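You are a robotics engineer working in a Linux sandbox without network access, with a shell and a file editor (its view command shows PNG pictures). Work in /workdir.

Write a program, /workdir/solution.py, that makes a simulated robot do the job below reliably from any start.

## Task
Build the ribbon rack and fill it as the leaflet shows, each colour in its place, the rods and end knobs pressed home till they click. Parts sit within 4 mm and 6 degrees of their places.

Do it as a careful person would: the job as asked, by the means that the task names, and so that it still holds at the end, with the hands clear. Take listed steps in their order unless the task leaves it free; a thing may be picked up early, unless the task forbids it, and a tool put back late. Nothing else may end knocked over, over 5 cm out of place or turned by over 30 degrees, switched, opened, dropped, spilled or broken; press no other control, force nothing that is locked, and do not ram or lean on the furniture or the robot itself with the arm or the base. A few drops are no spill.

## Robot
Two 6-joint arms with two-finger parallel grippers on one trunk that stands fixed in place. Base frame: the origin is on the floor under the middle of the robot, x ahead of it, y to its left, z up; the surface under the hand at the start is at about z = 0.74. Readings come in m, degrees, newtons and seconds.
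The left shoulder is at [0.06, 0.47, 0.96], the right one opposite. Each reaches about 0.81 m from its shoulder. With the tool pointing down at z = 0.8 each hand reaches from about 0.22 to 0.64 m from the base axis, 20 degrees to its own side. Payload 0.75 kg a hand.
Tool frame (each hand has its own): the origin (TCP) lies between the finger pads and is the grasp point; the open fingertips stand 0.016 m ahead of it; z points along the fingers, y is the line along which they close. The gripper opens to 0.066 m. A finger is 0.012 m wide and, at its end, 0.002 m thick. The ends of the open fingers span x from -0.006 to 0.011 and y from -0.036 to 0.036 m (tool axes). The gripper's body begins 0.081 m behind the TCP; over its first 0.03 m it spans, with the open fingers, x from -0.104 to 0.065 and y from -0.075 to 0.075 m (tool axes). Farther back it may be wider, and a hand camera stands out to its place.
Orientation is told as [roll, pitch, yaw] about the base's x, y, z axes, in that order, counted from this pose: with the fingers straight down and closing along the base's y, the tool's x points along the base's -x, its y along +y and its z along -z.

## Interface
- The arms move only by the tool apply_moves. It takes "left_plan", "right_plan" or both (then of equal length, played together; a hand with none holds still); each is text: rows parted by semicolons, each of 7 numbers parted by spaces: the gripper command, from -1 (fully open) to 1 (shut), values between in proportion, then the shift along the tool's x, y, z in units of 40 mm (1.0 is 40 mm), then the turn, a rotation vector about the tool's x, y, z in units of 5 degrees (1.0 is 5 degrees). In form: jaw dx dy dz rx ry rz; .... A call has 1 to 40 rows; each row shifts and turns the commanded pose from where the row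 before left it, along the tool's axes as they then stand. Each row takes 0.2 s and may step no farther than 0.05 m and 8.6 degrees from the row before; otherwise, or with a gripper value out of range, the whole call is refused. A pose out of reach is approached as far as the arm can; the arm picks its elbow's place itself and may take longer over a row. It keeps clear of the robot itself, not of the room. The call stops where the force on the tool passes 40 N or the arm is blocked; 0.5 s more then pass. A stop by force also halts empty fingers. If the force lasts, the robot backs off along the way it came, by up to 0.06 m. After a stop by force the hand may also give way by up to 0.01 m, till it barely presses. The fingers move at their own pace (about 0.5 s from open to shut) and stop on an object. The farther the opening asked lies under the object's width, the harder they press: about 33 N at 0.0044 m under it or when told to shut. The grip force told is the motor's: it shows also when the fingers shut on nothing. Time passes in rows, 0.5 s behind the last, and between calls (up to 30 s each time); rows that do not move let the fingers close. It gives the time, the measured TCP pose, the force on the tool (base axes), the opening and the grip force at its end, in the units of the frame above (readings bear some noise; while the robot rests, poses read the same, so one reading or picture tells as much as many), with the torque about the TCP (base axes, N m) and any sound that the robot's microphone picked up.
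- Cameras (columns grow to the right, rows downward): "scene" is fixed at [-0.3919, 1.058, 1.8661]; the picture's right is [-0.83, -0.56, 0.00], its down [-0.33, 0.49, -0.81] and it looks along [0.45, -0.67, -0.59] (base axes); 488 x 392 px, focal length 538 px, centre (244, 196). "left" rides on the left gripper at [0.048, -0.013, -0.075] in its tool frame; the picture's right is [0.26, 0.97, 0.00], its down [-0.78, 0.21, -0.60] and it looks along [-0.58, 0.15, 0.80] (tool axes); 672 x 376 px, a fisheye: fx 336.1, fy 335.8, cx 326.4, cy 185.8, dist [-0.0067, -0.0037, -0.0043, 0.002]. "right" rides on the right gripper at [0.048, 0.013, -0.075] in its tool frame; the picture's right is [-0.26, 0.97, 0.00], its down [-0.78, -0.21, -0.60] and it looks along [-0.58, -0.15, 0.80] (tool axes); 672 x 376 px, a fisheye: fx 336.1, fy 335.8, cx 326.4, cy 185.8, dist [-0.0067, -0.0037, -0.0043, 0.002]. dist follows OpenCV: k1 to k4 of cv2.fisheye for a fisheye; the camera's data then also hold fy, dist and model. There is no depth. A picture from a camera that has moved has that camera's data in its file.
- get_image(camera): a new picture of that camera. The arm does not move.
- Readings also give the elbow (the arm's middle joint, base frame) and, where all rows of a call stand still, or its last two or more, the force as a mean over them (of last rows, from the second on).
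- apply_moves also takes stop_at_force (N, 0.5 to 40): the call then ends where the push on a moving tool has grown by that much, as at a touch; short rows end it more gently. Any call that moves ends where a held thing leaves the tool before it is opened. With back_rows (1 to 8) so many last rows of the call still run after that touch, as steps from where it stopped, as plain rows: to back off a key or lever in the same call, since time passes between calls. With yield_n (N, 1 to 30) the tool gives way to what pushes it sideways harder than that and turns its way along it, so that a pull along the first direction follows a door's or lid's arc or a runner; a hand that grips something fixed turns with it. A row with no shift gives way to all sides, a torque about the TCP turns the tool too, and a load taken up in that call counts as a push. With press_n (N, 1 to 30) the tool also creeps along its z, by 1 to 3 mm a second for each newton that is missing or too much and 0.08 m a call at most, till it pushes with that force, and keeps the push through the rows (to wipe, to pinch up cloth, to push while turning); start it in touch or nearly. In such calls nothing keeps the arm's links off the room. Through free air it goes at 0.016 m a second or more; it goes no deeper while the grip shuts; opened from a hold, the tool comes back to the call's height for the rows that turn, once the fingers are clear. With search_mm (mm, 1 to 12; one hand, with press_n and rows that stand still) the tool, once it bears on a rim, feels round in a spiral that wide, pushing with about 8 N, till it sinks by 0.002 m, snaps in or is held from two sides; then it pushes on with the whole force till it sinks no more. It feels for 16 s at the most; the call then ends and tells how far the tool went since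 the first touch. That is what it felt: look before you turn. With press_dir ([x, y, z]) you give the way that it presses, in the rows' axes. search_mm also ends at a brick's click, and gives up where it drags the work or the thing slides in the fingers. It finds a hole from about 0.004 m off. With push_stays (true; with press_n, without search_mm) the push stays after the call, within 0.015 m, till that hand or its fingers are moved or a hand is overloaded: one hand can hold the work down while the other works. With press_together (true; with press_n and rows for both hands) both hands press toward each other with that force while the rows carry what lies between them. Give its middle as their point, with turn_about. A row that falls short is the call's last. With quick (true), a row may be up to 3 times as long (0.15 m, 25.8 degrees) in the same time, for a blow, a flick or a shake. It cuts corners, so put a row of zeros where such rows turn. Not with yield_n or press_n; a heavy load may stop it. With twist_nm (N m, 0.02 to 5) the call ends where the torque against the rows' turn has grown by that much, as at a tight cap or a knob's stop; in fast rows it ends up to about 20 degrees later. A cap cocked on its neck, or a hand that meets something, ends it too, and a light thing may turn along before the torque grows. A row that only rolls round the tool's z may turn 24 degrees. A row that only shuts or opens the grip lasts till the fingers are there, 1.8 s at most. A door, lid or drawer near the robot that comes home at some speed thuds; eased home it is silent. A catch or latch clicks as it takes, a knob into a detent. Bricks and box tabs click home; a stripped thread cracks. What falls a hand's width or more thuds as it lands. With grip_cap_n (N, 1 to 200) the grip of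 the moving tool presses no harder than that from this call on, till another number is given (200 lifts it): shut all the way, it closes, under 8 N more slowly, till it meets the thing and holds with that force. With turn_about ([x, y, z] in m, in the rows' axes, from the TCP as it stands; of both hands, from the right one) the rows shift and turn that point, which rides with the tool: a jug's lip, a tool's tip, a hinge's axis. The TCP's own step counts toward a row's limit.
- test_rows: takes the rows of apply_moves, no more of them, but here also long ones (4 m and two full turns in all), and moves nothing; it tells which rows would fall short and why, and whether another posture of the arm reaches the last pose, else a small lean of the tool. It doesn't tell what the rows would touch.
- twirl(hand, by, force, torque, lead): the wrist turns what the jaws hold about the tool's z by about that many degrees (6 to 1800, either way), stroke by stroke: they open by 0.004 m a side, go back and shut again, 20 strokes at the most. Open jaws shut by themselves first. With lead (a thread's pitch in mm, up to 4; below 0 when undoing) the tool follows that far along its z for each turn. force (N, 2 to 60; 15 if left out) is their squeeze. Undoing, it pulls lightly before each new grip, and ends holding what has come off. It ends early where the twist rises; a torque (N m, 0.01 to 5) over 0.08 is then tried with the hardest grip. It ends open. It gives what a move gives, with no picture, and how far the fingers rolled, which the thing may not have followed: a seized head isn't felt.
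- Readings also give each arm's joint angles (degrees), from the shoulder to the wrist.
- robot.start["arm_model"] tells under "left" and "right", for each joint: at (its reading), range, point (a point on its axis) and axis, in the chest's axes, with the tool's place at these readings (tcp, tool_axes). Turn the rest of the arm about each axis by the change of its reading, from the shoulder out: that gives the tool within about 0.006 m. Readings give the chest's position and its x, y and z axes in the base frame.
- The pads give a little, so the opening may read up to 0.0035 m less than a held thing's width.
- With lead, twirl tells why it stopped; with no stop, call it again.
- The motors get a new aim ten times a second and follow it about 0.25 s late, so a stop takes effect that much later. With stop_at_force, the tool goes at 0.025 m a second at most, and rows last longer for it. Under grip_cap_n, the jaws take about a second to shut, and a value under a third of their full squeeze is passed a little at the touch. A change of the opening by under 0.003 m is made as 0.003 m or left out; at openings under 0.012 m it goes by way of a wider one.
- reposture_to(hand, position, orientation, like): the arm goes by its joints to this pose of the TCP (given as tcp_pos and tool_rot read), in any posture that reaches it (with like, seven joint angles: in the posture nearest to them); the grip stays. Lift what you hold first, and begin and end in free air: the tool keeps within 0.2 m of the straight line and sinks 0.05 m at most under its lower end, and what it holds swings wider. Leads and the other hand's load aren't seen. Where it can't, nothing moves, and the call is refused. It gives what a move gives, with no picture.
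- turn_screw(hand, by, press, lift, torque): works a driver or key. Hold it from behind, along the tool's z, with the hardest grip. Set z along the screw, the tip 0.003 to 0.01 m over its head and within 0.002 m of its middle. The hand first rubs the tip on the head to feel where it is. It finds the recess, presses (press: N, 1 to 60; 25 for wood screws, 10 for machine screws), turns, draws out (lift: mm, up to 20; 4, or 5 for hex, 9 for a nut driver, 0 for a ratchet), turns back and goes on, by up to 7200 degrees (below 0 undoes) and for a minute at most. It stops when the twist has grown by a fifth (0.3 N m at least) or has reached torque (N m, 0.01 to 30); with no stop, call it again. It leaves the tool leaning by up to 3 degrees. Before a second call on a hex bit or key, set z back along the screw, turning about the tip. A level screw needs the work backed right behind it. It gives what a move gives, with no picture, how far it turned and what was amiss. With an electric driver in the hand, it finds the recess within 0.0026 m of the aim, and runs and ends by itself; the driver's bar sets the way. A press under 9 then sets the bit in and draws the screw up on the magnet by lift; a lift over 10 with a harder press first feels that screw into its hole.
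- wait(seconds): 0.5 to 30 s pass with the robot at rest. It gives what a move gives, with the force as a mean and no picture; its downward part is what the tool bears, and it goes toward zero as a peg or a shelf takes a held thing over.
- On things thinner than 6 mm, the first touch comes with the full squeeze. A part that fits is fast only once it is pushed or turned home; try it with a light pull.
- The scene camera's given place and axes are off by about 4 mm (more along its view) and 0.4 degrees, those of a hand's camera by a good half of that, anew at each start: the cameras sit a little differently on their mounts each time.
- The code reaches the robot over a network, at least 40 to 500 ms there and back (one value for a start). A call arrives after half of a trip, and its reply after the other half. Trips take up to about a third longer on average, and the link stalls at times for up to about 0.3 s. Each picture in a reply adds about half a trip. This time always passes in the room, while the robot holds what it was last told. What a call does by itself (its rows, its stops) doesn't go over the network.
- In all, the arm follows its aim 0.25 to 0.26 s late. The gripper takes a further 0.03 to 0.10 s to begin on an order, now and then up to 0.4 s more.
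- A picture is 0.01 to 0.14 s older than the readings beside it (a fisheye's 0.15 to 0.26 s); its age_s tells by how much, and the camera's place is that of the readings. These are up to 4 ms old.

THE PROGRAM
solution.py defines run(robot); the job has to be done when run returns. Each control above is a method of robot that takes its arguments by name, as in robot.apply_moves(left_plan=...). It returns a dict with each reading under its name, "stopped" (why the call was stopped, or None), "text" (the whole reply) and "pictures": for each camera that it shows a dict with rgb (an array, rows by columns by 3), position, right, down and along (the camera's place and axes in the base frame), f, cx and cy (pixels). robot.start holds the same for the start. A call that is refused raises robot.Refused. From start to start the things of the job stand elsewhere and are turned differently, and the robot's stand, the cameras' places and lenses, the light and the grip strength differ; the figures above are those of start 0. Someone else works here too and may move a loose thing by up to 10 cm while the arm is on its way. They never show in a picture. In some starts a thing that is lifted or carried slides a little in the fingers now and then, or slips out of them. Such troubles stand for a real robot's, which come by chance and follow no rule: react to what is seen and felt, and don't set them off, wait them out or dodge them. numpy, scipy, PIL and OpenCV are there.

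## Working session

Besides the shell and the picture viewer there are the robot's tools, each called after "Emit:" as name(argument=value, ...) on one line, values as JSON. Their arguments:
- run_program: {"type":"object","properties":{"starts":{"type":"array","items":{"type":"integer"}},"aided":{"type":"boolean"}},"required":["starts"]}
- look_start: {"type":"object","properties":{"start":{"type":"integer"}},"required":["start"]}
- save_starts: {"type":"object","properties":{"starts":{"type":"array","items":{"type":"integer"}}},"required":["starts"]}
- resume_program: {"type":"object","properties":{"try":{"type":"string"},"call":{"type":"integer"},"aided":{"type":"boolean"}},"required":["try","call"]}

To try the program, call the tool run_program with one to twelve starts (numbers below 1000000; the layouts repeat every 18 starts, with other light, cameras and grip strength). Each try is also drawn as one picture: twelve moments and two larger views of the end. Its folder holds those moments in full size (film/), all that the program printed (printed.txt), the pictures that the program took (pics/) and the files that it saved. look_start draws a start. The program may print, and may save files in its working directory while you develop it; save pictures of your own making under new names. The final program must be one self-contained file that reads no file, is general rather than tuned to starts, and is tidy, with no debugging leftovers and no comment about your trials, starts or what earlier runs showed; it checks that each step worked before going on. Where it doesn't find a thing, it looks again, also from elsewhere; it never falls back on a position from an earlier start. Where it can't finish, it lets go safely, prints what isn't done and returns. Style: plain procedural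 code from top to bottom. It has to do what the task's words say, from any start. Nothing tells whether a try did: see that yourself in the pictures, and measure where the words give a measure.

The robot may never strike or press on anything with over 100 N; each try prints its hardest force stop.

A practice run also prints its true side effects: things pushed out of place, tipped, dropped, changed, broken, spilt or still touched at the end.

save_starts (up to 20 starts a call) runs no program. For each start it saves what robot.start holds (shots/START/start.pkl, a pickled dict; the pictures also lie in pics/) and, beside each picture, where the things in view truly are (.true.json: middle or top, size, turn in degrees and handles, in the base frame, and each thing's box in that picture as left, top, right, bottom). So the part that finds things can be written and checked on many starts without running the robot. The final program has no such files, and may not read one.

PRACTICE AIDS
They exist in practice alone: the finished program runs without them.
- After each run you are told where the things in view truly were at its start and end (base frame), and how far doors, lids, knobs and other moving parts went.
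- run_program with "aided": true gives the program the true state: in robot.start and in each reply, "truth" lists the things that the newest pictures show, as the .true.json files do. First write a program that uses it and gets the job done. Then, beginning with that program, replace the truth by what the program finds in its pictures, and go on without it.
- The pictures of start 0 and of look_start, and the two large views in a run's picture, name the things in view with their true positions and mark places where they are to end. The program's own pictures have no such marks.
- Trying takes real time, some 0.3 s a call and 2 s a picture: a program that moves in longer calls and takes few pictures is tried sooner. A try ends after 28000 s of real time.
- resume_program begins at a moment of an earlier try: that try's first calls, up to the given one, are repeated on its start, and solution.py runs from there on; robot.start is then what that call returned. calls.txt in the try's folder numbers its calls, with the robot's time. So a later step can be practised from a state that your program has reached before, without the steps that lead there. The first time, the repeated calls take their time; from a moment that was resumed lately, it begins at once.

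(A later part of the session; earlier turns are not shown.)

View /workdir/w/a.png

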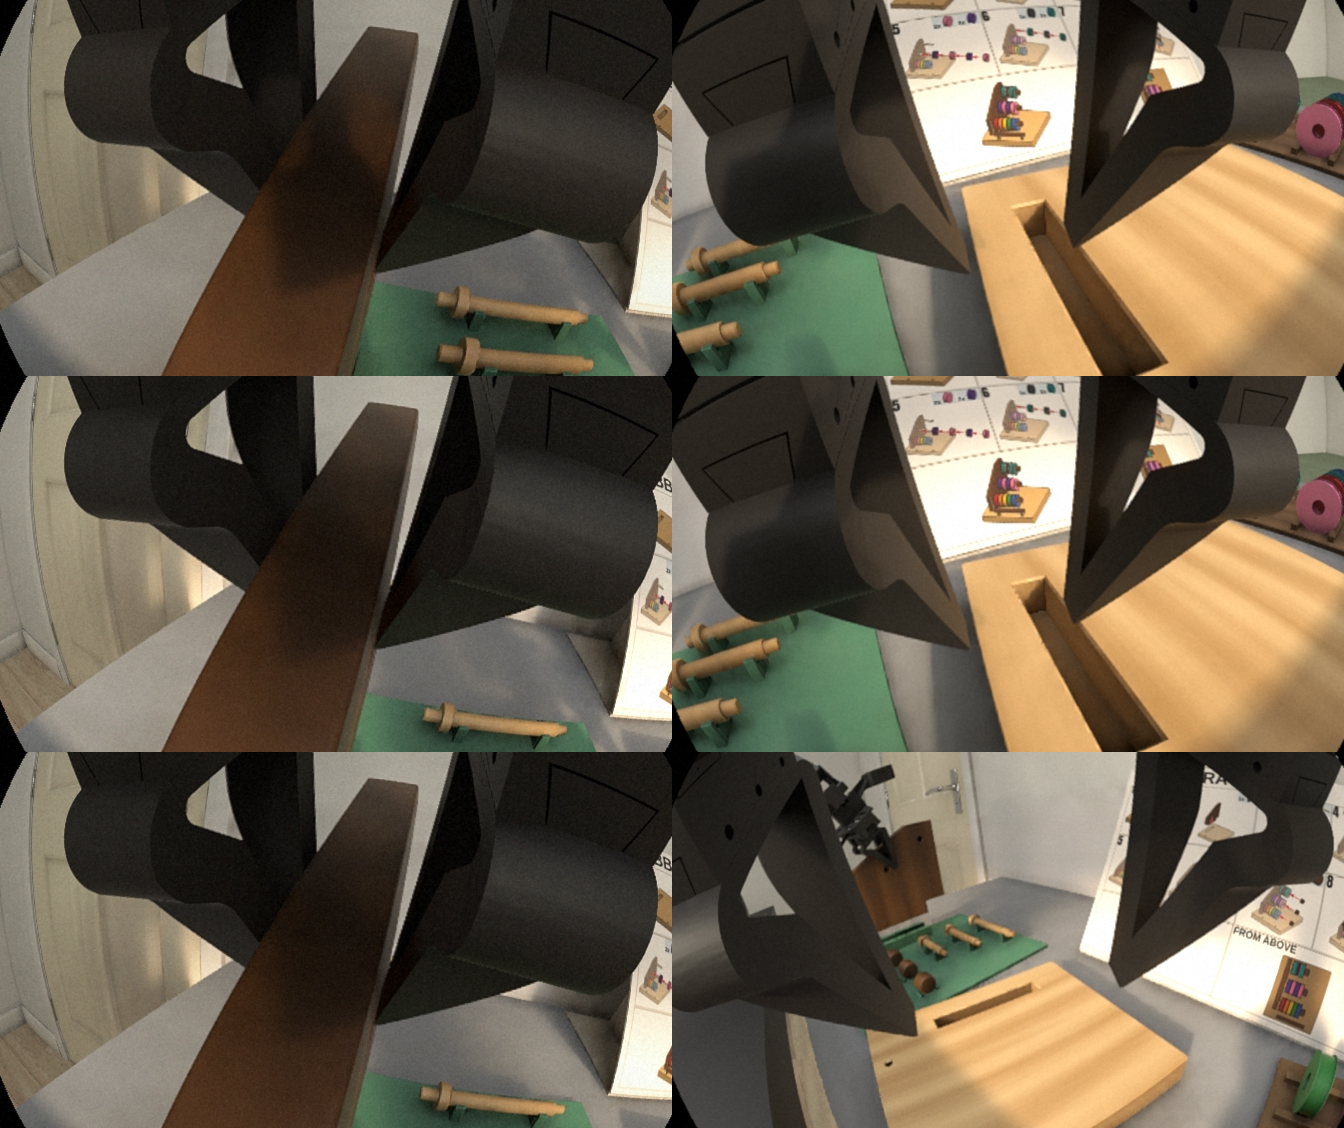

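```bash
cd /workdir/runs; ls -d 0* | wc -l; grep -E "slipped|does not lie" */printed.txt | sort | uniq -c | cut -c1-140; cat ../w/p4_find.py
```

```text
162
      3 023_start0/printed.txt:knob 1: the knob 1 does not lie in the fingers as it did
      1 023_start3/printed.txt:upright: the upright has slipped from the fingers
      1 025_start0/printed.txt:    raise Trouble(f"the {name} does not lie in the fingers as it did")
      1 025_start0/printed.txt:<run_path>.Trouble: the rod 3 does not lie in the fingers as it did
      2 026_start218/printed.txt:upright: the upright does not lie in the fingers as it did
      1 037_start329/printed.txt:spool 10: the spool 10 does not lie in the fingers as it did
      1 042_start352/printed.txt:bar: the bar has slipped from the fingers
      1 042_start358/printed.txt:upright: the upright does not lie in the fingers as it did
      1 042_start358/printed.txt:upright: the upright has slipped from the fingers


# ---------------------------------------------------------------- finding things

def footprints(group, T, eye, height, size, cell):
    """For each colour of some shapes that lie at T: where the eye sees it, cast on a level plane."""
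    labels = np.zeros((size, size), np.uint8)
    colours = sorted({form["colour"] for form, _ in group})
    for form, place in group:
        for solid in form["solids"]:
            rays = apply(T @ place, solid["corners"]) - eye
            cast = eye[:2] + rays[:, :2] * (height - eye[2]) / np.minimum(rays[:, 2:], -0.02)
            corners = cv2.convexHull(((cast - T[:2, 3]) / cell + size // 2).astype(np.float32))
            cv2.fillConvexPoly(labels, (corners * 16).astype(np.int32), colours.index(form["colour"]) + 1, shift=4)
    return {colour: (labels == k + 1).astype(np.float32) for k, colour in enumerate(colours)}


def scan(view, group, rest, centre, reach, yaws, cell, known=()):
    """Slides and turns a group of shapes over the picture, as it lies level in a resting pose. Gives the
    best pose for each turn with its score (1 at the most), the best first. known: things that cover their places."""
    eye = where(view["hand"] + " eye")[:3, 3]
    radius = max(np.linalg.norm(apply(place, solid["corners"]), axis=1).max()
                 for form, place in group for solid in form["solids"])
    half = int((radius * 1.3 + 0.012) / cell)
    steps = np.arange(-int(reach / cell) - half, int(reach / cell) + half + 1) * cell
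    grid = np.stack(np.broadcast_arrays(centre[0] + steps, centre[1] + steps[:, None], rest[2, 3]), -1)
    pixels, shown = plane_pixels(view, grid)
    shown &= sample(paint(view, known, 2), pixels) < 0.5
    tints = tint(sample(view["image"], pixels)) - view["white"]
    matches = {colour: ((2 * likeness(tints, colour) - 1) * shown).astype(np.float32)
                for colour in {form["colour"] for form, _ in group}}
    band = np.ones((2 * int(np.clip(radius / 12 / cell, 2, 3)) + 1,) * 2)
    results = []
    for yaw in yaws:
        T = pose(turn(Z, yaw), [centre[0], centre[1], 0]) @ rest
        scores = 0
        for colour, inside in footprints(group, T, eye, rest[2, 3], 2 * half + 1, cell).items():
            rim, around = inside - cv2.erode(inside, band), cv2.dilate(inside, band) - inside
            template = sum(share * mask / (mask.sum() + 1) for share, mask in ((0.3, inside), (0.3, rim), (-0.4, around)))
            scores = scores + cv2.matchTemplate(matches[colour], template, cv2.TM_CCORR) / len(matches)
        _, score, _, (column, row) = cv2.minMaxLoc(scores)
        results.append((score, moved(T, [steps[column + half], steps[row + half], 0])))
    return sorted(results, key=lambda result: -result[0])


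def seen(marks, name, share=0.6, count=12, kinds=(OUTLINE, HOLLOW, FAINT)):
    points, found = support(marks.get(name, NO_MARKS), kinds)
    return points >= count and found >= share


def save_filter():
    return snapshot(), world["cov"].copy(), {n: (t["parent"], t["lost"]) for n, t in things.items()}


def restore_filter(saved):
    world["cov"] = saved[1].copy()
    for name, (parent, missing) in saved[2].items():
        things[name].update(parent=parent, lost=missing)
    correct(saved[0], np.zeros(len(saved[1])))


def find_eye(view):
    """Finds how a camera sits on its hand by the fingers' outlines. Gives the share of them that was found."""
    hand, fits = view["hand"], []
    eye, fingers = hand + " eye", [f"{hand} finger {side}" for side in (-1, 1)]
    for step in np.ndindex(3, 3, 3):
        put(eye, hand, moved(MOUNT[hand], (np.array(step) - 1) * 3 * MM), spread(1.5, 0.2))
        share = support(np.vstack(list(settle(view, fingers)[1].values())))[1]
        fits.append((share - apart(MOUNT[hand], things[eye]["pose"])[0] * 4, things[eye]["pose"]))
    share, T = max(fits, key=lambda option: option[0])
    put(eye, hand, pose(MOUNT[hand][:3, :3], T[:3, 3]), spread(0.8, 0.25))
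    fit(view, fingers)
    view["fingers"] = paint(view, fingers, 5)
    return share


def freedom(name):
    """The frame, given in a thing's own, in whose xy plane it may slide: that of the pads, of its rod, the level
    or, for a hand, that of the other hand's picture."""
    if name in HANDS:
        return pose(on(name, OTHER[name] + " eye")[:3, :3])
    if things[name]["parent"] in HANDS:
        return inverse(things[name]["pose"]) @ pose(turn(X, 90), [0.0025, 0, 0.008])
    return pose(on(things[name]["parent"] if things[name]["parent"] in RODS else None, name)[:3, :3].T)


def unsettle(name, mm, degrees):
    """Allows for a thing having slid."""
    A, tilt = adjoint(freedom(name)), degrees / 4 * (things[name]["parent"] in HANDS)
    loosen(name, A @ spread([mm, mm, mm * (name in HANDS)], [tilt, tilt, degrees]) @ A.T)


def joined(marks):
    """The marks of several pictures, by thing."""
    return {name: np.vstack([one.get(name, NO_MARKS) for one in marks]) for name in things if any(name in one for one in marks)}


def fit_all(views, sought):
    """Fits some pictures, each with the hand where it was then. Gives their marks."""
    for view in views:
        now = arms[view["hand"]]["read"]
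        note_pose(view["hand"], view["read"])
        fit(view, sought)
        note_pose(view["hand"], now)
    return joined([view["marks"] for view in views])


def second_guess(views, name, before, sought, steps):
    """Tries whether a thing fits the pictures better some steps off (along, across and round), starting from
    the filter as it was before them. Gives the filter from which the better fit starts."""
    first, first_marks = save_filter(), [view["marks"] for view in views]
    shown = [[other for other in marks if riding(other, name)] for marks in first_marks]
    mm = 8 if name in HANDS else 6 if things[name]["parent"] in HANDS else 12
    degrees = 2 if name in HANDS else 4 if name in HOLDERS else 12
    best = -np.inf, None
    for x, y, z in steps:
        restore_filter(before)
        F, marks = freedom(name), []
        things[name]["pose"] = things[name]["pose"] @ F @ shift(x * mm, y * mm, 0) @ pose(turn(Z, z * degrees)) @ inverse(F)
        unsettle(name, mm * 0.6, degrees * 0.6)
        for view, names in zip(views, shown):
            if names:
                world["cov"], found = settle(view, names)
                marks.append(found)
        score, share = agreement(joined(marks), name)
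        if score > best[0]:
            best = score, things[name]["pose"]
        if share > 0.87 and score > 30:
            break
    restore_filter(before)
    things[name]["pose"] = best[1]
    unsettle(name, mm * 0.6, degrees * 0.6)
    guess = save_filter()
    old, new = joined(first_marks), fit_all(views, sought)
    if agreement(new, name)[0] > max(0, agreement(old, name)[0]) * 1.1 + 8 and evidence(new, name) > evidence(old, name):
        return guess
    restore_filter(first)
    for view, marks in zip(views, first_marks):
        view["marks"] = marks
    return before


def follow(views, names):
    """Corrects the filter by some pictures, minding that these things may have slid. Gives the marks."""
    sought = list(dict.fromkeys(root(name) for name in names if not lost(name)))
    before = save_filter()
    marks = fit_all(views, sought)
    near = [(x, y, 0) for x in (0, -1, 1) for y in (0, -1, 1)] + [(0, 0, -1), (0, 0, 1)]
    far = [(x, y, z) for z in sorted(range(-8, 9), key=abs) for x, y in ((0, 0), (2, 0), (-2, 0), (0, 2), (0, -2))]
    outward = [(0, -y, 0) for y in (0.5, 1, 1.5, 2)]
    guesses = [(name, 0.85, outward) for name in names if name in SPOOLS and things[name]["parent"] in RODS]
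    for name in sought:
        guesses += [(name, 0.8, near)] + [(name, 0.65, far)] * (things[name]["parent"] in HANDS)
    for name, share, steps in guesses:
        if agreement(marks, name)[1] < share:
            before = second_guess(views, name, before, sought, steps)
            marks = joined([view["marks"] for view in views])
    return marks


HOLDERS = ("mat", "tray", "base")
SPOOL_HOMES = [(x, y, 34) for x in (-98, 0, 98) for y in (84, 28, -28, -84)]
RODS, KNOBS, SPOOLS = ([f"{kind} {k + 1}" for k in range(n)] for kind, n in (("rod", 3), ("knob", 3), ("spool", 12)))
LEAFLET = [("red", "orange", "yellow", "green", "blue"), ("purple", "pink", "purple", "pink"), ("teal", "black", "teal")]
SPOOL_COLOURS = [colour for row in LEAFLET for colour in row]


def add_parts():
    """Enters all things, as not yet found, with the parts in their holders."""
    for name, form in (("mat", mat_shape()), ("tray", tray_shape()), ("base", base_shape()), ("bar", bar_shape()),
                       ("stand", stand_shape())):
        put(name, None, np.eye(4), spread(0, 0), form)
        things[name]["lost"] = True
    put("slab", None, np.eye(4), spread(0, 0), slab_shape())
    put("upright", "mat", shift(-0.3, -0.6, 7 + TENON), spread([0.5, 0.3, 0.1], [0.3, 0.1, 0.2]), upright_shape())
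    for name, home, end in zip(RODS, ROD_HOMES, ROD_ENDS):
        put(name, "mat", shift(*home), spread([0.3, 0.7, 0.2], [0.2, 0, 0.3]), rod_shape(end))
    for name, home in zip(KNOBS, KNOB_HOMES):
        put(name, "mat", shift(*home), spread([0.3, 0.7, 0.2], [0.3, 0, 0.5]), knob_shape())
    for name, home in zip(SPOOLS, SPOOL_HOMES):
        put(name, "tray", shift(*home), spread([0.3, 0.7, 0.2], [0.3, 0, 0.3]), spool_shape("ribbon"))


def read_colours(view):
    """Adds what the picture shows of each spool's colour to its votes."""
    camera = where(view["hand"] + " eye")
    for name in SPOOLS:
        T = where(name)
        up = unit((inverse(T) @ camera)[:3, 3] * [1, 0, 1])
        rim = np.array([turn(Y, a) @ up * SPOOL_RADIUS * MM + Y * y * MM for a in range(-40, 41, 10) for y in (-3, 0, 3)])
        pixels, shown = plane_pixels(view, apply(T, rim))
        tints = tint(sample(view["image"], pixels[shown])) - view["white"]
        votes = np.array([likeness(tints, colour).sum() for colour in SPOOL_COLOURS])
        things[name]["votes"] = things[name].get("votes", 0) + votes
    rows, columns = linear_sum_assignment([-np.sqrt(things[name]["votes"]) for name in SPOOLS])
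    for row, column in zip(rows, columns):
        things[SPOOLS[row]]["shape"]["colour"] = SPOOL_COLOURS[column]
        things[SPOOLS[row]]["sure"] = things[SPOOLS[row]]["votes"][column] > max(8, 0.8 * things[SPOOLS[row]]["votes"].max())


def sunk(name):
    """Whether a part would lie inside something other than the mat or the tray."""
    if name in HOLDERS:
        return False
    around = obstacles(name, ["mat", "tray", "stand"] + family("left") + family("right"))
    return clearance(apply(where(name), skin(things[name]["shape"])), around, 0, 0) < -4 * MM


def try_poses(views, name, candidates, cov):
    """Fits a thing to some pictures from each of some poses in the room, and keeps the fit for which most
    speaks, of two much alike the earlier. A thing that is about where it was known to be corrects the
    arm's errors too. Gives the marks."""
    eye, saved, best = views[0]["hand"] + " eye", save_filter(), None
    for T in candidates:
        off = to_twist(inverse(where(name)) @ T)
        if lost(name) or off @ np.linalg.solve(doubt(name, eye) + cov(T) + spread(3, 2), off) > 16:
            put(name, None, T, cov(T))
        else:
            measure(name, eye, inverse(where(eye)) @ T, cov(T) + spread(3, 2))
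        score = evidence(fit_all(views, [name]), name) - 1000 * sunk(name)
        if best is None or score > best[0] + 2 * len(views):
            best = score, [view["marks"] for view in views], save_filter()
        restore_filter(saved)
    restore_filter(best[2])
    for view, marks in zip(views, best[1]):
        view["marks"] = marks
    return joined(best[1])


def level(mm, degrees, up=0.1, tilt=0.05):
    """The covariance of a thing that lies on something level, as a function of its pose."""
    return lambda T: spread([mm, mm, up], [tilt, tilt, degrees], T[:3, :3].T)


def find_holder(view, name, centre, yaws):
    """Looks for the mat, the tray or the base, with the parts that are on it."""
    parts = sorted(family(name)[1:], key=lambda part: on(name, part)[2, 3])
    group = [(things[one]["shape"], on(name, one)) for one in [name] + parts]
    rest = pose(None, [0, 0, TABLE + BASE_SIZE[2] * MM * (name == "base")])
    T = scan(view, group, rest, centre, 0.2, yaws, 5 * MM)[0][1]
    T = scan(view, group, rest, T[:2, 3], 0.05, heading(T) + np.arange(-6, 7, 2), 3 * MM)[0][1]
    bare, saved = name == "base" and not parts, save_filter()
    marks = try_poses([view], name, [T @ pose(turn(Z, yaw)) for yaw in ((0, 90, 180, 270) if bare else (0,))], level(8, 3))
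    shown = [part for part in parts if seen(marks, part, 0, 8)]
    if (seen(marks, name, 0.7, 50) and 2 * sum(seen(marks, part, 0.6, 8) for part in shown) >= len(shown)
            and (not bare or seen(marks, name, 0.6, 30, [HOLLOW]))):
        return True
    restore_filter(saved)
    return False


def rests(name):
    """The ways a part can lie on something level: its pose over that, and through how many degrees it may be turned."""
    if name == "bar":
        lying = [(shift(0, 0, 7.5) @ pose(turn(Y, a)), turns) for a, turns in ((90, 360), (112, 360), (180, 180))]
        return [(shift(0, 0, BAR_FOOT), 180)] + lying
    if name == "upright":
        return [(shift(0, 0, TENON), 360)] + [(shift(0, 0, UPRIGHT_HALF) @ pose(turn(X, a)), 360) for a in (90, -90)]
    if name in RODS:
        return [(shift(0, 0, 11.2) @ pose(turn(X, 3.5)), 360)]
    radius, half = (SPOOL_RADIUS, SPOOL_WIDTH / 2) if name in SPOOLS else (KNOB_RADIUS, KNOB_HALF)
    flat = [(shift(0, 0, half) @ pose(turn(X, a)), 1) for a in ((90,) if name in SPOOLS else (90, -90))]
    return flat + [(shift(0, 0, radius), 180)]


def ground(points):
    """The height of the table, or of the holder that lies on it, under the highest placed of some points."""
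    height = TABLE
    for name in HOLDERS:
        plate = things[name]["shape"]["solids"][0]["corners"]
        local = apply(inverse(where(name)), points)
        if not lost(name) and ((local > plate.min(0)) & (local < plate.max(0)))[:, :2].all(1).any():
            height = max(height, apply(where(name), plate)[:, 2].max())
    return height


def loose_poses(view, name, centre):
    """The poses at which a picture may show a part that lies about by itself."""
    form, eye = things[name]["shape"], where(view["hand"] + " eye")[:3, 3]
    alike = [other for other, thing in things.items() if thing["shape"] and thing["shape"]["colour"] == form["colour"]
             and not lost(other) and other not in (name, *HOLDERS)] + ["tray"] * (name == "bar")
    candidates = []
    for rest, turns in rests(name):
        found = scan(view, [(form, np.eye(4))], moved(rest, Z * (TABLE + 4 * MM)), centre, 0.18, range(0, turns, 10),
                     2 * MM, alike)
        kept = []
        for score, T in found:
            if len(kept) < 3 and score > 0.1 and all(apart(T, other)[0] > 0.012 or apart(T, other)[1] > 25 for other in kept):
                kept.append(T)
        for T in kept:
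            rise = ground(T[None, :3, 3]) - TABLE - 4 * MM
            candidates.append(moved(T, (eye - T[:3, 3]) * rise / (eye[2] - T[2, 3])))
    return [T for T in candidates if T[0, 3] > world["middle"][0] - 0.195]      # short of the table's brown edge


def find_loose(views, name, centre):
    """Looks in the first of some pictures for a part that lies about by itself, and judges by all of them."""
    saved, last = save_filter(), where(name)
    candidates = [last] * (not lost(name) and root(name) == name) + loose_poses(views[0], name, centre)
    if name in KNOBS:
        candidates = [T @ pose(turn(X, 180 * (T[:3, 1] @ last[:3, 1] < 0))) for T in candidates]
    if candidates:
        things[name].update(parent=None, pose=last, lost=True)
        marks = try_poses(views, name, candidates, level(4, 6, 3, 6))
        if seen(marks, name, 0.7, 14) and seen(views[0]["marks"], name, 0.6, 10) and not sunk(name):
            return True
    restore_filter(saved)
    return False


def tell_ends(view, name):
    """Turns a knob's pose end for end if the face in view lacks the hole that it should have, or the other way round."""
    hand, thing = view["hand"], things[name]
    T = on(hand + " eye", name)
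    eye = inverse(T)[:3, 3]
    spokes = apply(T, np.array([Y * np.sign(eye[1]) * KNOB_HALF + turn(Y, angle) @ X * radius for angle in range(0, 360, 30)
                                for radius in (1, 2, 3, 3.6, 4.2, 4.8, 7, 8.5)]) * MM)
    pixels = project(view["lens"], spokes)
    others = [other for other in things if things[other]["shape"] and not lost(other) and other not in (name, hand)]
    if (abs(unit(eye)[1]) < 0.36 or np.linalg.norm(eye) > 0.28 or not in_frame(view, pixels).all()
            or hidden(hand, spokes, others).any()):
        return
    light = sample(view["image"], pixels).mean(1).reshape(12, -1) + 5
    if (np.median(light[:, :-2].min(1) / light[:, -2:].mean(1)) < 0.7) != (eye[1] > 0):
        thing["pose"] = thing["pose"] @ pose(turn(X, 180))
        signs = np.array([1, -1, -1, 1, -1, -1])
        world["cov"][thing["at"], :] *= signs[:, None]
        world["cov"][:, thing["at"]] *= signs
```

```bash
cd /workdir/w; cat p8_job.py; grep -n "def upright_shape" -A22 p2_shapes.py; grep -n "def mat_shape" -A25 p2_shapes.py; grep -n "^[A-Z_, ]* = " p2_shapes.py
```

```text
# ---------------------------------------------------------------- looking round

def nearest_hand(point):
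    """The hand that looks at a point best: an empty one, and the nearer."""
    return min(HANDS, key=lambda hand: np.linalg.norm(shoulder(hand) - point) + 0.3 * bool(held_by(hand)))


def view_of(point, distance, swung=0, hand=None):
    """Takes a picture of a point from above. Gives it unfitted."""
    hand = hand or nearest_hand(point)
    clear_way(hand, gaze(point, distance, bearing(hand, point) + swung, 35))
    T = plan_gaze(hand, point, distance, bearing(hand, point) + swung, 35)
    travel({hand: T}, {} if held_by(hand) else {hand: OPEN})
    return snap(hand)


def survey():
    """Finds the mat, the tray and the base, and reads the spools' colours."""
    spots = {"left": np.array([0.45, 0.26, TABLE]), "right": np.array([0.45, -0.38, TABLE])}
    for number, (azimuth, slant) in enumerate(((0, 27), (-25, 35), (25, 35), (0, 15), (-45, 40), (45, 40))):
        if number >= 3 and not lost("mat") and not lost("tray") and all(things[name]["sure"] for name in SPOOLS):
            break
        travel({hand: gaze(spots[hand], 0.42, azimuth, slant) for hand in HANDS})
        for hand, name, middle in (("left", "mat", -0.1 * Y), ("right", "tray", 0 * Y)):
            view = snap(hand)
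            if seen(follow([view], [name]), name, 0.7, 30) or find_holder(view, name, spots[hand] - middle, range(-30, 31, 5)):
                spots[hand] = apply(where(name), middle)
                if name == "tray":
                    read_colours(view)
    if lost("mat") or lost("tray"):
        raise Trouble("the mat or the tray is not in sight")
    world["middle"] = (apply(where("mat"), -0.0965 * Y) + where("tray")[:3, 3]) / 2
    put("stand", None, pose(None, world["middle"]), spread(0, 0))
    things["base"]["pose"] = pose(None, world["middle"])
    things["bar"]["pose"] = where("mat") @ shift(*BAR_HOME)
    locate("base")
    compare_arms()
    locate("bar")


def compare_arms(mm=0):
    """Lets both hands find the base, which tells how the arms stand to each other, be it some mm otherwise
    than reckoned."""
    for hand, name in (("left", "mat"), ("right", "tray")):
        at = arms[hand]["at"]
        world["cov"][at, at][10:13, 10:13] += np.eye(3) * (mm * MM) ** 2
        unsettle(name, mm, 0)
    for hand in sorted(HANDS, key=lambda hand: hand != nearest_hand(where("base")[:3, 3])):
        for swung in (0, 25, -25):
            spot = where("base")[:3, 3]
            if find_holder(view_of(spot, 0.33, swung, hand), "base", spot, heading(where("base")) + np.arange(-10, 11, 5)):
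                break


def recognise(views, name, spot):
    """Whether the first of some pictures shows a thing: where it was, in its holder that has been moved, or by itself."""
    view, carrier = views[0], root(name)
    follow([view], [name])
    if carrier in HOLDERS and (lost(name) or agreement(view["marks"], carrier)[1] < 0.7 or carrier not in view["marks"]):
        bare = carrier == "base" and family("base") == ["base"]
        yaws = range(0, 180, 6) if bare else heading(where(carrier)) + np.arange(-45, 46, 5)
        if not find_holder(view, carrier, spot + where(carrier)[:3, 3] - where(name)[:3, 3], yaws):
            return False
    if name in HOLDERS or (carrier in HOLDERS and seen(view["marks"], name, 0.7, 10)):
        return True
    found = find_loose(views, name, spot)
    if found and name in KNOBS:
        tell_ends(view, name)
    return found


def locate(name, aside=0):
    """Finds a thing: looks where it last was, from several sides, and then all over the table, till two pictures
    agree on it. All views are swung aside by some degrees."""
    last = where(name)[:3, 3]
    last = np.array([np.clip(last[0], 0.3, 0.62), last[1], min(last[2], TABLE + 0.03)])
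    others = sorted((world["middle"] + [x, y, 0] for x in (-0.08, 0.1) for y in (-0.5, -0.3, -0.1, 0.1, 0.3, 0.5)),
                    key=lambda spot: np.linalg.norm(spot - last))
    big = name in HOLDERS or name == "upright"
    for spot, swung in [(last, 0), (last, 40), (last, -40)] + [(spot, 0) for spot in others]:
        views = [view_of(spot, 0.38 if big else 0.3, swung + aside)]
        if not recognise(views, name, spot):
            continue
        for swung in (-30, 30, 0):
            T = where(name)
            view = view_of(T[:3, 3], 0.33 if big else 0.2, swung + aside)
            if recognise([view] + views, name, T[:3, 3]):
                distance, angle = apart(T, where(name))
                if distance < 0.02 and angle < 15:
                    return
                views.insert(0, view)
    raise Trouble(f"the {name} is not in sight")


# ---------------------------------------------------------------- placing the base
# The base is drawn over the table, till both arms reach all of the rack.

BRIDGE = BASE_SIZE[1] - SLOT_Y - SLOT_HALF
DRAG, DRAG_RADIUS = 8.0, 0.09      # the base's friction in N, and its lever about the middle
PINCH_TWIST = 27                   # by so many degrees the fingers turn on the base before it turns with them


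def rack_ease(B):
    """How easily the arms reach the farthest places of a rack whose base lies at B, and the nearest past the slab."""
    needs = [("left", [tool_pose((0.026, 0.075, 0.09), 0, lean) for lean in (15, 30, 45)])]
    for x, z in ((-0.058, 0.045), (0.087, 0.115)):
        needs.append(("left", [tool_pose((x, 0.097, z), yaw, lean) for yaw in (-60, -75, -90) for lean in (45, 55)]))
        needs.append(("right", [pose(turn(Y, -roll), (x, 0.046, z)) @ tool_pose((0, 0, 0), 90, 22) for roll in (0, 20, 40)]))
    nearest = apply(B, np.array([BAR_X, BAR_Y - BAR_LEGS, 0]) * MM)[0] / MM
    return min([nearest - 230] + [max(ease(hand, B @ T) for T in poses) for hand, poses in needs])


def level_pose(x, y, yaw):
    return pose(turn(Z, yaw), [x, y, TABLE + BASE_SIZE[2] * MM])


def slide_path(corners):
    """Poses of the base, close together, along a line through some (x, y, yaw)."""
    path = []
    for a, b in zip(corners, corners[1:]):
        count = int(max(np.hypot(*np.subtract(b, a)[:2]) / 0.01, abs(b[2] - a[2]) / 5)) + 1
        path += [level_pose(*values) for values in np.linspace(a, b, count + 1)[1:]]
    return path


def plan_slide():
    """The way to a pose of the base at which the rack is in easy reach."""
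    B, middle = where("base"), world["middle"]
    here = np.array([B[0, 3], B[1, 3], heading(B)])
    points = skin(things["base"]["shape"])
    points = points[(points[:, 2] < -0.015) & (abs(points[:, :2]) > [0.115, 0.105]).any(1)]
    around = obstacles("base", family("left") + family("right"))

    def room(T):
        return clearance(apply(moved(T, Z * 0.002), points), around, 0.02, 0)

    goals = [(x, y, yaw) for x in middle[0] + np.arange(-0.085, 0.021, 0.015) for y in middle[1] + np.arange(-0.07, 0.071, 0.01)
             for yaw in range(-20, 21, 10)]
    worths = [min(rack_ease(level_pose(*goal)), 32) - 40 * np.hypot(*(goal - here)[:2]) - abs(goal[2]) / 10
              - abs(wrap(goal[2] - here[2])) / 20 - 1500 * max(0, 0.014 - room(level_pose(*goal))) for goal in goals]
    goal = np.array(goals[int(np.argmax(worths))])
    if 60 < here[2] - goal[2] or here[2] - goal[2] < -130:
        here[2] = here[2] % 360
    ways = [[here, goal]]
    ways += [[here, (x, y, here[2]), (x, y, goal[2]), goal] for x in middle[0] - np.array([0.03, 0.06])
             for y in middle[1] + np.arange(-0.03, 0.031, 0.01)]
    paths = [slide_path(corners) for corners in ways]
    return max(paths, key=lambda path: min(0.012, *map(room, path[2:] + path[-1:])) - len(path) * 2e-4)


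def bridge_grips():
    """The ways to pinch the strip between the base's slot and its edge."""
    middle = (SLOT_Y + SLOT_HALF + BASE_SIZE[1]) / 2
    return [style((SLOT_X + x, middle, -8), yaw, lean, 8, BRIDGE, abs(lean - 25) / 100 + abs(x) / 150, play=7)
            for lean in (-20, 0, 15, 30, 45) for yaw in (0, 180) for x in (0, -25, 25)]


def drag_to(hand, goal):
    """Draws the base a short way, leading by the force and the torque that its friction takes."""
    B, G = where("base"), on("base", hand)
    twist = to_twist(inverse(B) @ goal)
    drag = unit([twist[0], twist[1], twist[5] * DRAG_RADIUS]) * DRAG
    push_with(hand, B[:3, :2] @ drag[:2], B[:3, 3], Z * drag[2] * DRAG_RADIUS)
    arms[hand]["weight"] = 2
    hand_over("base", hand)
    try:
        drive({hand: [T @ G for T in line(B, goal, 6, 2.5)]}, rest=1, free=False)
    finally:
        push_with(hand)
        things["base"].update(parent=None, pose=where("base"))
    if not find_pinched(hand) or apart(where("base"), goal)[0] > 0.05:
        raise Trouble("the base has not followed the hand")
    log("   drag", tw(on("base", hand)).round(1), "short", tw(inverse(where("base")) @ goal).round(1), "base", tw(where("base")).round(1), "T", world["reply"][hand + "_wrist_torque"], "gap %.1f" % (arms[hand]["gap"] / MM))


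def find_pinched(hand):
    """Looks how the base has turned between the fingers."""
    B, pinch = where("base"), on("base", hand)[:3, 3]
    turned = [B @ pose(turn(Z, angle), pinch) @ pose(None, -pinch) for angle in (0, -7, 7, -14, 14)]
    things["base"]["lost"] = True
    marks = try_poses([snap(hand)], "base", [level_pose(*T[:2, 3], heading(T)) for T in turned], level(3, 3, 0.5, 0.5))
    return seen(marks, "base", 0.65, 40)


def release_base(hand, way):
    """Turns the fingers square to the slot again, so that they cannot jam in it, and takes them out."""
    arms[hand]["weight"] = 0
    reset_aim(hand, arms[hand]["aim"], 1.5)
    for _ in range(3):
        G = pose(way["grasp"][:3, :3], on("base", hand)[:3, 3])
        drive({hand: line(where(hand), where("base") @ G, 6, 4)}, free=False)
        if arms[hand]["gap"] < way["width"] + MM:
            break
        find_pinched(hand)
    log("   release", tw(on("base", hand)).round(1), "gap %.1f" % (arms[hand]["gap"] / MM))
    grip(hand, max(way["opening"], arms[hand]["gap"] + 4 * MM))
    move(hand, where(hand) @ shift(0, 0, -45), 8)
    put("base", None, level_pose(*where("base")[:2, 3], heading(where("base"))), spread([2, 2, 0.1], [0.05, 0.05, 1]))


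def slide_base(path):
    """Draws the base along as much of a path as one hand can follow."""
    options, around = [], obstacles("base", family("left") + family("right"))
    yawed = np.cumsum([wrap(heading(B) - heading(A)) for A, B in zip([where("base")] + path, path)])
    for hand in HANDS:
        for way in bridge_grips():
            G, points = way["grasp"], hand_points(hand, way["opening"])
            tools = [B @ pose(turn(Z, np.clip(yaw, -PINCH_TWIST, PINCH_TWIST)) @ G[:3, :3], G[:3, 3])
                     for B, yaw in zip(path, yawed)]
            eases = np.minimum.accumulate([min(ease(hand, where("base") @ G @ shift(0, 0, -back)) for back in (0, 30))]
                                          + [min(ease(hand, T), ease(hand, B @ G)) for B, T in zip(path, tools)])
            clear = np.minimum.accumulate([eased > -1 and clearance(apply(T, points), around) > 4 * MM
                                           for eased, T in zip(eases[1:], tools)])
            for least, fewest in ((8, 3), (4, 3), (-1, 1)):
                count = np.sum((eases[1:] > least) & clear)
                if count >= min(fewest, len(path)):
                    options.append((least, count + min(eases[count], 20) / 5 - 4 * way["cost"], count, hand, way))
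    if not options:
        raise Trouble("no hand reaches the base's slot")
    count, hand, way = max(options, key=lambda option: option[:2])[2:]
    log("   slide", hand, count, "of", len(path), tw(way["grasp"]).round())
    make_room(OTHER[hand])
    travel({hand: raised(hand, where("base") @ way["grasp"], TABLE + 0.1)}, {hand: way["opening"]})
    for back in (28, 0):
        unsettle("base", 2, 1)
        marks = look(hand, ["base"])
        if not seen(marks, "base", 0.7, 30, [OUTLINE]) or not seen(marks, "base", 0.15, 30, [HOLLOW]):
            raise Trouble("the base is not where it was")
        move(hand, where("base") @ way["grasp"] @ shift(0, 0, -back), 15 if back else 6)
    try:
        grip(hand, 0, 4)
        if abs(arms[hand]["gap"] - way["width"] + MM) > 3 * MM:
            raise Trouble("the base is not between the fingers")
        for last in list(range(4, count - 1, 5)) + [count - 1]:
            drag_to(hand, path[last])
    finally:
        release_base(hand, way)
    for name in HOLDERS:
        unsettle(name, 3, 1)
    look(hand, ["base"])


def place_base():
    for attempt in range(8):
        if rack_ease(where("base")) > (22 if attempt < 3 else 14) and abs(heading(where("base"))) < 30:
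            return
        try:
            slide_base(plan_slide())
        except Trouble as trouble:
            print(f"base: {trouble}")
            locate("base")
    raise Trouble("the base would not come within reach")
109:def upright_shape():
110-    plate = prism([(-99.7, 0), (99.7, 0), (99.7, 141.2), (50.7, 141.2), (-99.7, 69.6)], 1, -UPRIGHT_HALF, UPRIGHT_HALF,
111-                  (CREASE, CREASE, OUTLINE))
112-    plate["edges"] = [rows[(rows[:, 2] > 0) | (abs(rows[:, 0]) > 61 * MM)] for rows in plate["edges"]]
113-    tenon = block((-59.8, 59.8), (-UPRIGHT_HALF, UPRIGHT_HALF), (-TENON, 0), (OUTLINE, None, OUTLINE))
114-    holes = [round_edge([x, -UPRIGHT_HALF, z], -Y, 5.0, HOLLOW) for x, z in ROD_HOLES]
115-    return shape("walnut", [plate, tenon], holes)
116-
117-
118-def rod_shape(end):
119-    return shape("beech", [drum((0, 0, 0), Y, 0, PEG, 5.0, (None, OUTLINE)),
120-                           drum((0, 0, 0), Y, -COLLAR, 0, 10.95, (CREASE, CREASE)),
121-                           drum((0, 0, 0), Y, TIP - end, -COLLAR, 6.0, (OUTLINE, None)),
122-                           drum((0, 0, 0), Y, -end, TIP - end, 3.95, (CREASE, None))])
123-
124-
125-def knob_shape():
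126-    return shape("walnut", [drum((0, 0, 0), Y, -KNOB_HALF, KNOB_HALF, KNOB_RADIUS, (OUTLINE, OUTLINE))],
127-                 [round_edge([0, KNOB_HALF, 0], Y, 4.15, HOLLOW)], 2.1)
128-
129-
130-def spool_shape(colour):
131-    half = SPOOL_WIDTH / 2
148:def mat_shape():
149-    cradles = [block((x - 10.5, x + 10.5), (y - s - 3.5, y - s + 3.5), (6, 20))
150-               for (x, y, _), end in zip(ROD_HOMES, ROD_ENDS) for s in (17, end - 19)]
151-    cradles += [block((x - 14, x + 14), (y - 7, y + 7), (6, 10)) for x, y, _ in KNOB_HOMES]
152-    cradles += [block((-56, 56), (y - 5, y + 5), (6, 24.5)) for y in (-15.5, 15.5)]
153-    cradles += [block((-127, -99), (-184, -58), (6, 18.5))]
154-    return shape("felt", [block((-150, 150), (-221.5, 28.5), (0, 6), (None, OUTLINE, None), 4)] + cradles)
155-
156-
157-def tray_shape():
158-    rails = [block((x + s * 23 - 3.5, x + s * 23 + 3.5), (-112, 112), (6, 13)) for x in (-98, 0, 98) for s in (-1, 1)]
159-    return shape("plywood", [block((-150, 150), (-120, 120), (1.1, 6), (OUTLINE, OUTLINE, None), 4)] + rails)
160-
161-
162-def stand_shape():
163-    """The room that the leaflet's stand takes, from the middle between the mat and the tray."""
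164-    return shape(None, [hull([(x, y, z) for x, z in ((165, 0), (400, 0), (400, 330), (350, 330)) for y in (-250, 250)])])
165-
166-
167-def slab_shape():
168-    """The slab on which the robot's arms stand."""
169-    return shape(None, [block((-250, 185), (-600, 600), (770, 831))])
170-
171-
172-FINGER_OUTLINE = [[(9.5, 0, 15.7), (-1.4, 0, 15.7), (-11.7, 2.9, -12), (-23.3, 6.1, -45)],
173-                  [(8.4, 2.4, 15.5), (13.1, 12.5, -8), (18.6, 24.1, -35)]]
7:OUTLINE, CREASE, HOLLOW = 0, 1, 2      # an edge shows only against the background, always, or as a dark hole's rim
8:FAINT = 3                              # an outline in front of something of the same colour
89:SLOT_X, SLOT_Y, SLOT_HALF = 15.4, 74.75, 9.1
90:BASE_SIZE, FEET = (120, 110, 28), 2.5
91:BAR_X, BAR_Y, BAR_LEGS = -105.0, -9.9, 50.0
92:BAR_SHOULDER, BAR_FOOT = 21.0, 33.0
93:UPRIGHT_HALF, TENON = 8.85, 22.3
94:ROD_HOLES = [(-72.0, 42.0), (0.0, 76.9), (72.0, 111.7)]
95:ROD_ENDS = [111.0, 92.7, 74.3]
96:PEG, COLLAR, TIP = 12.0, 7.5, 9.8
97:SPOOL_WIDTH, SPOOL_RADIUS = 18.0, 28.0
98:KNOB_HALF, KNOB_RADIUS = 9.0, 12.95
143:ROD_HOMES = [(119.7 - 52.1 * k, -66.3, 22.3) for k in range(3)]
144:KNOB_HOMES = [(-45.3, -75.9 - 55.2 * k, 19.4) for k in range(3)]
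145:BAR_HOME = (-112.3, -121.3, 41.0)
172:FINGER_OUTLINE = [[(9.5, 0, 15.7), (-1.4, 0, 15.7), (-11.7, 2.9, -12), (-23.3, 6.1, -45)],
174:FINGER_BODY = [[(9.5, 0, 15.7), (-1.4, 0, 15.7), (8.4, 2.4, 15.7), (-1, 2.4, 15.7), (13.1, 12.5, -8), (-10, 12.5, -8),
```

```bash
cd /workdir/runs; for r in 023_start3 026_start218 037_start329; do echo "#### $r"; cat $r/printed.txt | head -8; grep -n -B14 -A3 -m1 -E "TROUBLE.*(slipped|does not lie)" $r/log.txt | cut -c1-230; done; grep -n "" 042_start352/printed.txt
```

```text
#### 023_start3
base: the base has not followed the hand
base: the base has not followed the hand
upright: the upright has slipped from the fingers
upright: there is no way to carry the upright
upright: there is no way to carry the upright
upright: there is no way to carry the upright
upright: there is no way to carry the upright
upright: there is no way to carry the upright
78-  #63 l see tray:58/1.00 base:326/0.85 s1:16/0.94 s5:10/1.00 s9:9/1.00
79-== based call 63
80-step left upright merit 0.86 G [ 14.   0.  89.   0. 165.   0.] q [ 21.  16. 111.  -8.  39.  25.]
81-  #64 l t112 n20 at [450. 335. 920.] err [-0.9  0.9  0.1 -0.2 -0.   0.4] F [0.8, -0.5, 3.0] gap 45.0 g 0.2
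82-  #65 l see mat:41/0.98 base:5/1.00 up:128/1.00 rod1:43/0.95 rod2:73/0.97
83-  #66 l t114 n3 at [459. 334. 880.] err [-0.4  0.1 -0.3 -0.   0.1  0.1] F [0.6, -0.3, 2.5] gap 45.0 g 0.0
84-  #67 l see mat:44/0.98 up:143/1.00 rod1:21/0.98 rod2:78/0.95 rod3:12/0.92
85-  #68 l t115 n3 at [466. 333. 856.] err [ 0.4 -0.8 -0.5 -0.1 -0.1 -0.1] F [-1.8, -0.2, 2.1] gap 45.0 g 0.1
86-  #69 l t117 n0 at [466. 333. 856.] err  F [-3.0, 1.1, 2.6] gap 17.5 g 32.8
87-  #70 l t119 n4 at [465. 332. 894.] err [-1.2 -0.5 -2.1 -0.4  0.4 -0.5] F [0.3, -0.6, -7.7] gap 17.7 g 33.5
88-== held upright call 70
89-  #71 r t121 n7 at [ 324. -167.  931.] err [-0.1 -0.9 -0.   0.  -0.2 -0. ] F [1.1, -0.2, 3.5] gap 66.0 g 0.0
90-  #72 r see mat:21/0.86 tray:16/1.00 base:156/0.92 bar:12/0.92 up:95/0.99 rod1:25/0.96 rod2:24/0.83 rod3:22/0.91 knob1:10/1.00 knob2:12/1.00 knob3:18/1.00
91-  #73 STOP stopped in row 5 (left hand): the held thing left the tool; the commanded pose is now the measured one
92:TROUBLE upright the upright has slipped from the fingers
93-  #74 l t126 n7 at [ 299.  360. 1036.] err [-0.9  0.4  5.8 -1.2 -1.1 -0.1] F [4.7, -2.1, 0.6] gap 0.0 g 25.4
94-  #75 r t129 n7 at [ 300. -361. 1034.] err [ 0.3 -0.8  4.4  0.9 -0.9  0.2] F [0.1, 0.6, -3.7] gap 66.0 g 0.1
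95-  #76 r t131 n6 at [ 287. -165. 1011.] err [-0.2  0.  -0.6  0.1  0.2 -0.3] F [-2.5, -4.3, -1.8] gap 66.0 g 0.1
#### 026_start218
upright: the rack is not where it was
upright: the upright does not lie in the fingers as it did
upright: the upright does not lie in the fingers as it did
upright: there is no way to carry the upright
upright: there is no way to carry the upright
upright: there is no way to carry the upright
Given up: the upright would not go in.
Not done: upright, rod 1, rod 2, rod 3, spool 6, spool 11, spool 2, spool 9, spool 8, spool 3, spool 5, spool 4, spool 10, spool 7, spool 1, spool 12, knob 1, knob 2, knob 3, bar
158-  #121 r t221 n7 at [ 300. -361. 1029.] err [-0.3 -1.  -0.8  0.1  0.3 -0. ] F [0.5, 1.9, -3.5] gap 65.5 g 0.1
159-  #122 r t223 n6 at [ 307. -163. 1012.] err [ 0.7  1.5  0.2  0.4 -0.  -0. ] F [-3.6, -4.7, -1.6] gap 65.5 g 0.0
160-  #123 r see mat:27/0.59 tray:60/0.97 base:148/0.84 rod1:24/0.00 rod2:25/0.00 rod3:25/0.00 knob3:11/0.18 s5:30/1.00 s6:37/0.95 s7:34/0.94 s8:20/0.90 s9:23/0.96 s10:29/0.90 s11:29/1.00 s12:28/0.96
161-  #124 r t226 n5 at [284. -89. 971.] err [ 0.1 -1.3  0.4  0.1 -0.1  0.1] F [-1.3, -5.0, -0.9] gap 65.5 g 0.0
162-  #125 r see mat:10/0.00 tray:72/1.00 base:86/0.98 bar:39/0.18 s1:46/0.96 s2:37/0.92 s3:31/0.94 s4:13/1.00 s5:37/1.00 s6:38/0.84 s7:29/0.97 s8:25/0.96 s10:6/1.00 s11:21/0.90 s12:24/0.96
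163-step left upright merit 1 G [ -8.  -0.  88.   0. 150.  -1.] q [ 26. -25. 122.  -1.  73.   6.]
164-== held upright call 125
165-  #126 r t230 n8 at [ 303. -361. 1030.] err [ 2.8 -1.1 -0.2  0.1 -0.2  0. ] F [3.5, 2.4, 1.5] gap 65.5 g 0.2
166-  #127 l t234 n10 at [419.  65. 885.] err [ -0.1  29.  -57.8  -3.7  17.1  31.9] F [-8.0, 8.6, 16.2] gap 17.8 g 32.9
167-  #128 r t237 n7 at [ 338. -164.  931.] err [-1.  -0.7  0.4  0.2  0.2  0.1] F [-3.7, -2.8, -0.4] gap 65.5 g 0.0
168-  #129 r see mat:8/0.25 tray:30/0.97 base:85/0.78 up:68/0.45 rod1:5/0.00 s5:8/1.00 s9:34/0.94 s10:14/1.00
169-  #130 l t241 n5 at [421.  60. 864.] err [  1.6  23.3 -44.7  -5.3  16.8  32.1] F [-5.3, 3.0, 28.0] gap 17.6 g 32.7
170-  #131 r see mat:6/0.00 tray:29/1.00 base:70/0.67 up:42/0.81 s5:6/1.00 s9:34/0.97 s10:13/1.00
171-  #132 l see f-1:71/0.83 f1:40/0.28 mat:55/0.96 base:17/0.00 bar:67/0.63 knob1:8/0.96 knob2:26/0.92 knob3:34/0.71
172:TROUBLE upright the upright does not lie in the fingers as it did
173-  #133 l t247 n10 at [ 300.  359. 1017.] err [ -0.3  -0.6 -13.5   4.3   3.8   0.8] F [4.8, -3.3, 0.0] gap 17.6 g 33.1
174-  #134 r t250 n7 at [ 299. -361. 1030.] err [-1.  -1.3 -0.   0.1 -0.1 -0.1] F [3.4, 3.1, 0.6] gap 65.5 g 0.0
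175-  #135 r t253 n6 at [ 304. -163. 1012.] err [ 0.2 -0.3  0.2  0.1 -0.  -0. ] F [-2.8, -4.6, -1.1] gap 65.5 g 0.1
#### 037_start329
spool 10: the spool 10 does not lie in the fingers as it did
Not done: spool 10
calls 625 real 2388
481-  #351 r t635 n3 at [ 509. -295.  799.] err [-1.6 -1.6 -0.  -0.1  0.1  0.1] F [1.6, 0.0, 2.1] gap 65.3 g 0.0
482-  #352 r see tray:89/1.00 base:43/0.88 up:12/0.67 s3:4/1.00 s4:11/0.91 s5:4/0.75 s10:124/0.91
483-  #353 r t637 n3 at [ 510. -288.  775.] err [-0.6 -0.  -0.9 -0.3  0.1  0.1] F [-5.9, -1.8, 2.0] gap 65.3 g 0.1
484-  #354 r t639 n0 at [ 511. -287.  775.] err  F [-7.9, -2.4, 2.9] gap 53.5 g 31.3
485-  #355 r t641 n4 at [ 512. -288.  814.] err [ 1.2 -1.  -0.5 -0.2  0.2 -0.1] F [1.5, 1.2, -1.8] gap 53.5 g 30.7
486-== held spool 10 call 355
487-  #356 r t647 n26 at [ 382. -124.  844.] err [-0.5 -0.1  0.3  0.2  0.  -0. ] F [-0.9, -1.5, -3.8] gap 53.5 g 30.8
488-  #357 r see tray:79/1.00 base:63/1.00 rod1:7/0.67 s1:25/0.92 s7:53/0.87 s8:33/0.97 s9:27/1.00 s10:101/0.88
489-  #358 r t649 n4 at [386. -94. 844.] err [-0.5  0.3 -0.8  0.2  0.2 -0.3] F [-4.7, -7.6, -0.4] gap 53.5 g 30.8
490-  #359 r see tray:56/0.98 base:24/0.96 rod2:30/0.88 s1:38/0.92 s2:44/1.00 s4:27/1.00 s7:57/0.86 s8:36/0.86 s9:26/0.12 s10:91/0.82 s11:15/1.00
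491-   lined up spool 10 [0. 0. 0.] [-0.2  0.1  0.1 -0.3  0.2 -0.2] hold [   2.5    0.    -0.1 -117.9 -115.5    1.3]
492-  #360 r t653 n9 at [390. -69. 842.] err [-0.2  1.  -2.4 -0.4  0.4  0. ] F [-4.8, -9.6, -0.3] gap 53.5 g 30.9
493-  #361 r see f-1:49/0.84 tray:45/1.00 base:21/1.00 rod3:11/1.00 s1:52/0.90 s2:28/0.54 s3:11/1.00 s4:22/0.77 s5:37/0.95 s6:22/1.00 s7:56/0.93 s9:5/0.60 s10:34/0.53 s11:27/1.00
494-  #362 r t661 n7 at [ 384. -102.  839.] err [-0.9  0.2 -2.6 -0.5  0.   0. ] F [6.4, 8.2, -0.8] gap 53.5 g 30.9
495:TROUBLE spool 10 the spool 10 does not lie in the fingers as it did
496-  #363 r t666 n17 at [ 300. -359. 1030.] err [ 0.   1.4 -0.4 -0.1 -0.2  0.2] F [4.9, 1.9, 1.7] gap 53.5 g 31.1
497-  #364 l t668 n8 at [ 294.   88. 1012.] err [-0.8 -1.   0.6 -0.1  0.2  0. ] F [-3.9, 5.6, -2.7] gap 66.1 g 0.1
498-  #365 l see mat:33/1.00 tray:61/0.95 base:129/0.76 up:94/0.94 rod2:3/0.29 rod3:22/0.72 s2:18/0.94 s3:17/1.00 s4:18/1.00 s5:18/0.78 s6:19/1.00 s7:30/0.93 s8:10/0.90 s9:8/0.25 s11:18/0.94 s12:29/0.93
1:bar: the bar has slipped from the fingers
2:The rack is built and filled.
```

```bash
cd /workdir/w; cat ed.py; cat x12.py; echo ------; cat x14.py; echo -----; cat x11.py; cat full.py; grep -n "^def hand_over" -A12 p3_filter.py; grep -n "^def root" -A8 p3_filter.py; grep -n "^def put" -A16 p3_filter.py; for r in 336 339 343 345; do grep -E "== (based|held upright|done upright)" ../runs/041_start$r/log.txt | tr '\n' ' '; echo; done
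```

```text
def sub(f,a,b,n=1):
    s=open(f).read(); assert s.count(a)>=1,(f,a); assert n==0 or s.count(a)==1,('many',f,a); open(f,'w').write(s.replace(a,b))
def between(f,a,b,new):
    s=open(f).read(); i=s.index(a); j=s.index(b,i) if b else len(s); open(f,'w').write(s[:i]+new+s[j:])
def main():
    survey(); list_places(); mark("surveyed")
    log("found", {n: tw(where(n)).round() for n in ("base", "bar", "mat", "tray")}, [things[n]["shape"]["colour"] for n in SPOOLS])
    place_base(); mark("based")
    log("base", tw(where("base")).round(), rack_ease(where("base")))
    print("base", tw(where("base")).round(), "bar", tw(where("bar")).round())
------
def main():
    for hand in HANDS: make_room(hand)
    put("upright","base",shift(SLOT_X, SLOT_Y, 0.5),spread(1,1))
    for rod,(x,z) in zip(RODS[:2],ROD_HOLES): put(rod,"upright",shift(x,-UPRIGHT_HALF,z),spread(0.5,0.5)); things[rod]["fast"]=True
    survey(); list_places(); mark("surveyed")
    install("rod 3")
    for hand in HANDS: make_room(hand)
-----
def main():
    list_places()
    for name in list(places):
        if not in_place(name): install(name)
        else: things[name]["fast"] = True
    for hand in HANDS: make_room(hand)
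def main():
    job()
127:def hand_over(name, parent):
128-    """Lets a thing ride on another parent from now on."""
129-    thing, A, cov = things[name], relation(name, parent), world["cov"]
130-    rows = A @ cov
131-    rows[:, thing["at"]] = rows @ A.T
132-    cov[thing["at"], :], cov[:, thing["at"]] = rows, rows.T
133-    thing.update(pose=on(parent, name), parent=parent)
134-
135-
136-def measure(name, against, T, cov):
137-    """Corrects the filter by a thing's pose on another thing, known to within cov."""
138-    A = relation(name, against)
139-    gain = world["cov"] @ A.T @ np.linalg.inv(A @ world["cov"] @ A.T + cov)
91:def root(name):
92-    """The thing, on the table or in a hand, on which a thing rides."""
93-    parent = things[name]["parent"]
94-    return name if parent is None or parent in HANDS else root(parent)
95-
96-
97-def lost(name):
98-    return things[root(name)]["lost"]
99-
31:def put(name, parent, T, cov, form=None):
32-    """Sets a thing's pose anew, forgetting what was known of it."""
33-    if name not in things:
34-        things[name] = {"at": reserve(6), "shape": form}
35-    thing = things[name]
36-    thing.update(parent=parent, pose=T, lost=False)
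37-    world["cov"][thing["at"], :] = world["cov"][:, thing["at"]] = 0
38-    world["cov"][thing["at"], thing["at"]] = cov
39-
40-
41-def loosen(name, cov):
42-    world["cov"][things[name]["at"], things[name]["at"]] += cov
43-
44-
45-def relax(name, home, keep, cov):
46-    """Lets a thing's pose fall back toward a home, about which it varies by cov; keep is the share that stays."""
47-    thing = things[name]
== based call 78 == held upright call 85 == done upright call 114 
== based call 63 == held upright call 70 == done upright call 90 
== based call 53 == held upright call 60 == done upright call 80 
== based call 46 == held upright call 53 == done upright call 73 
```

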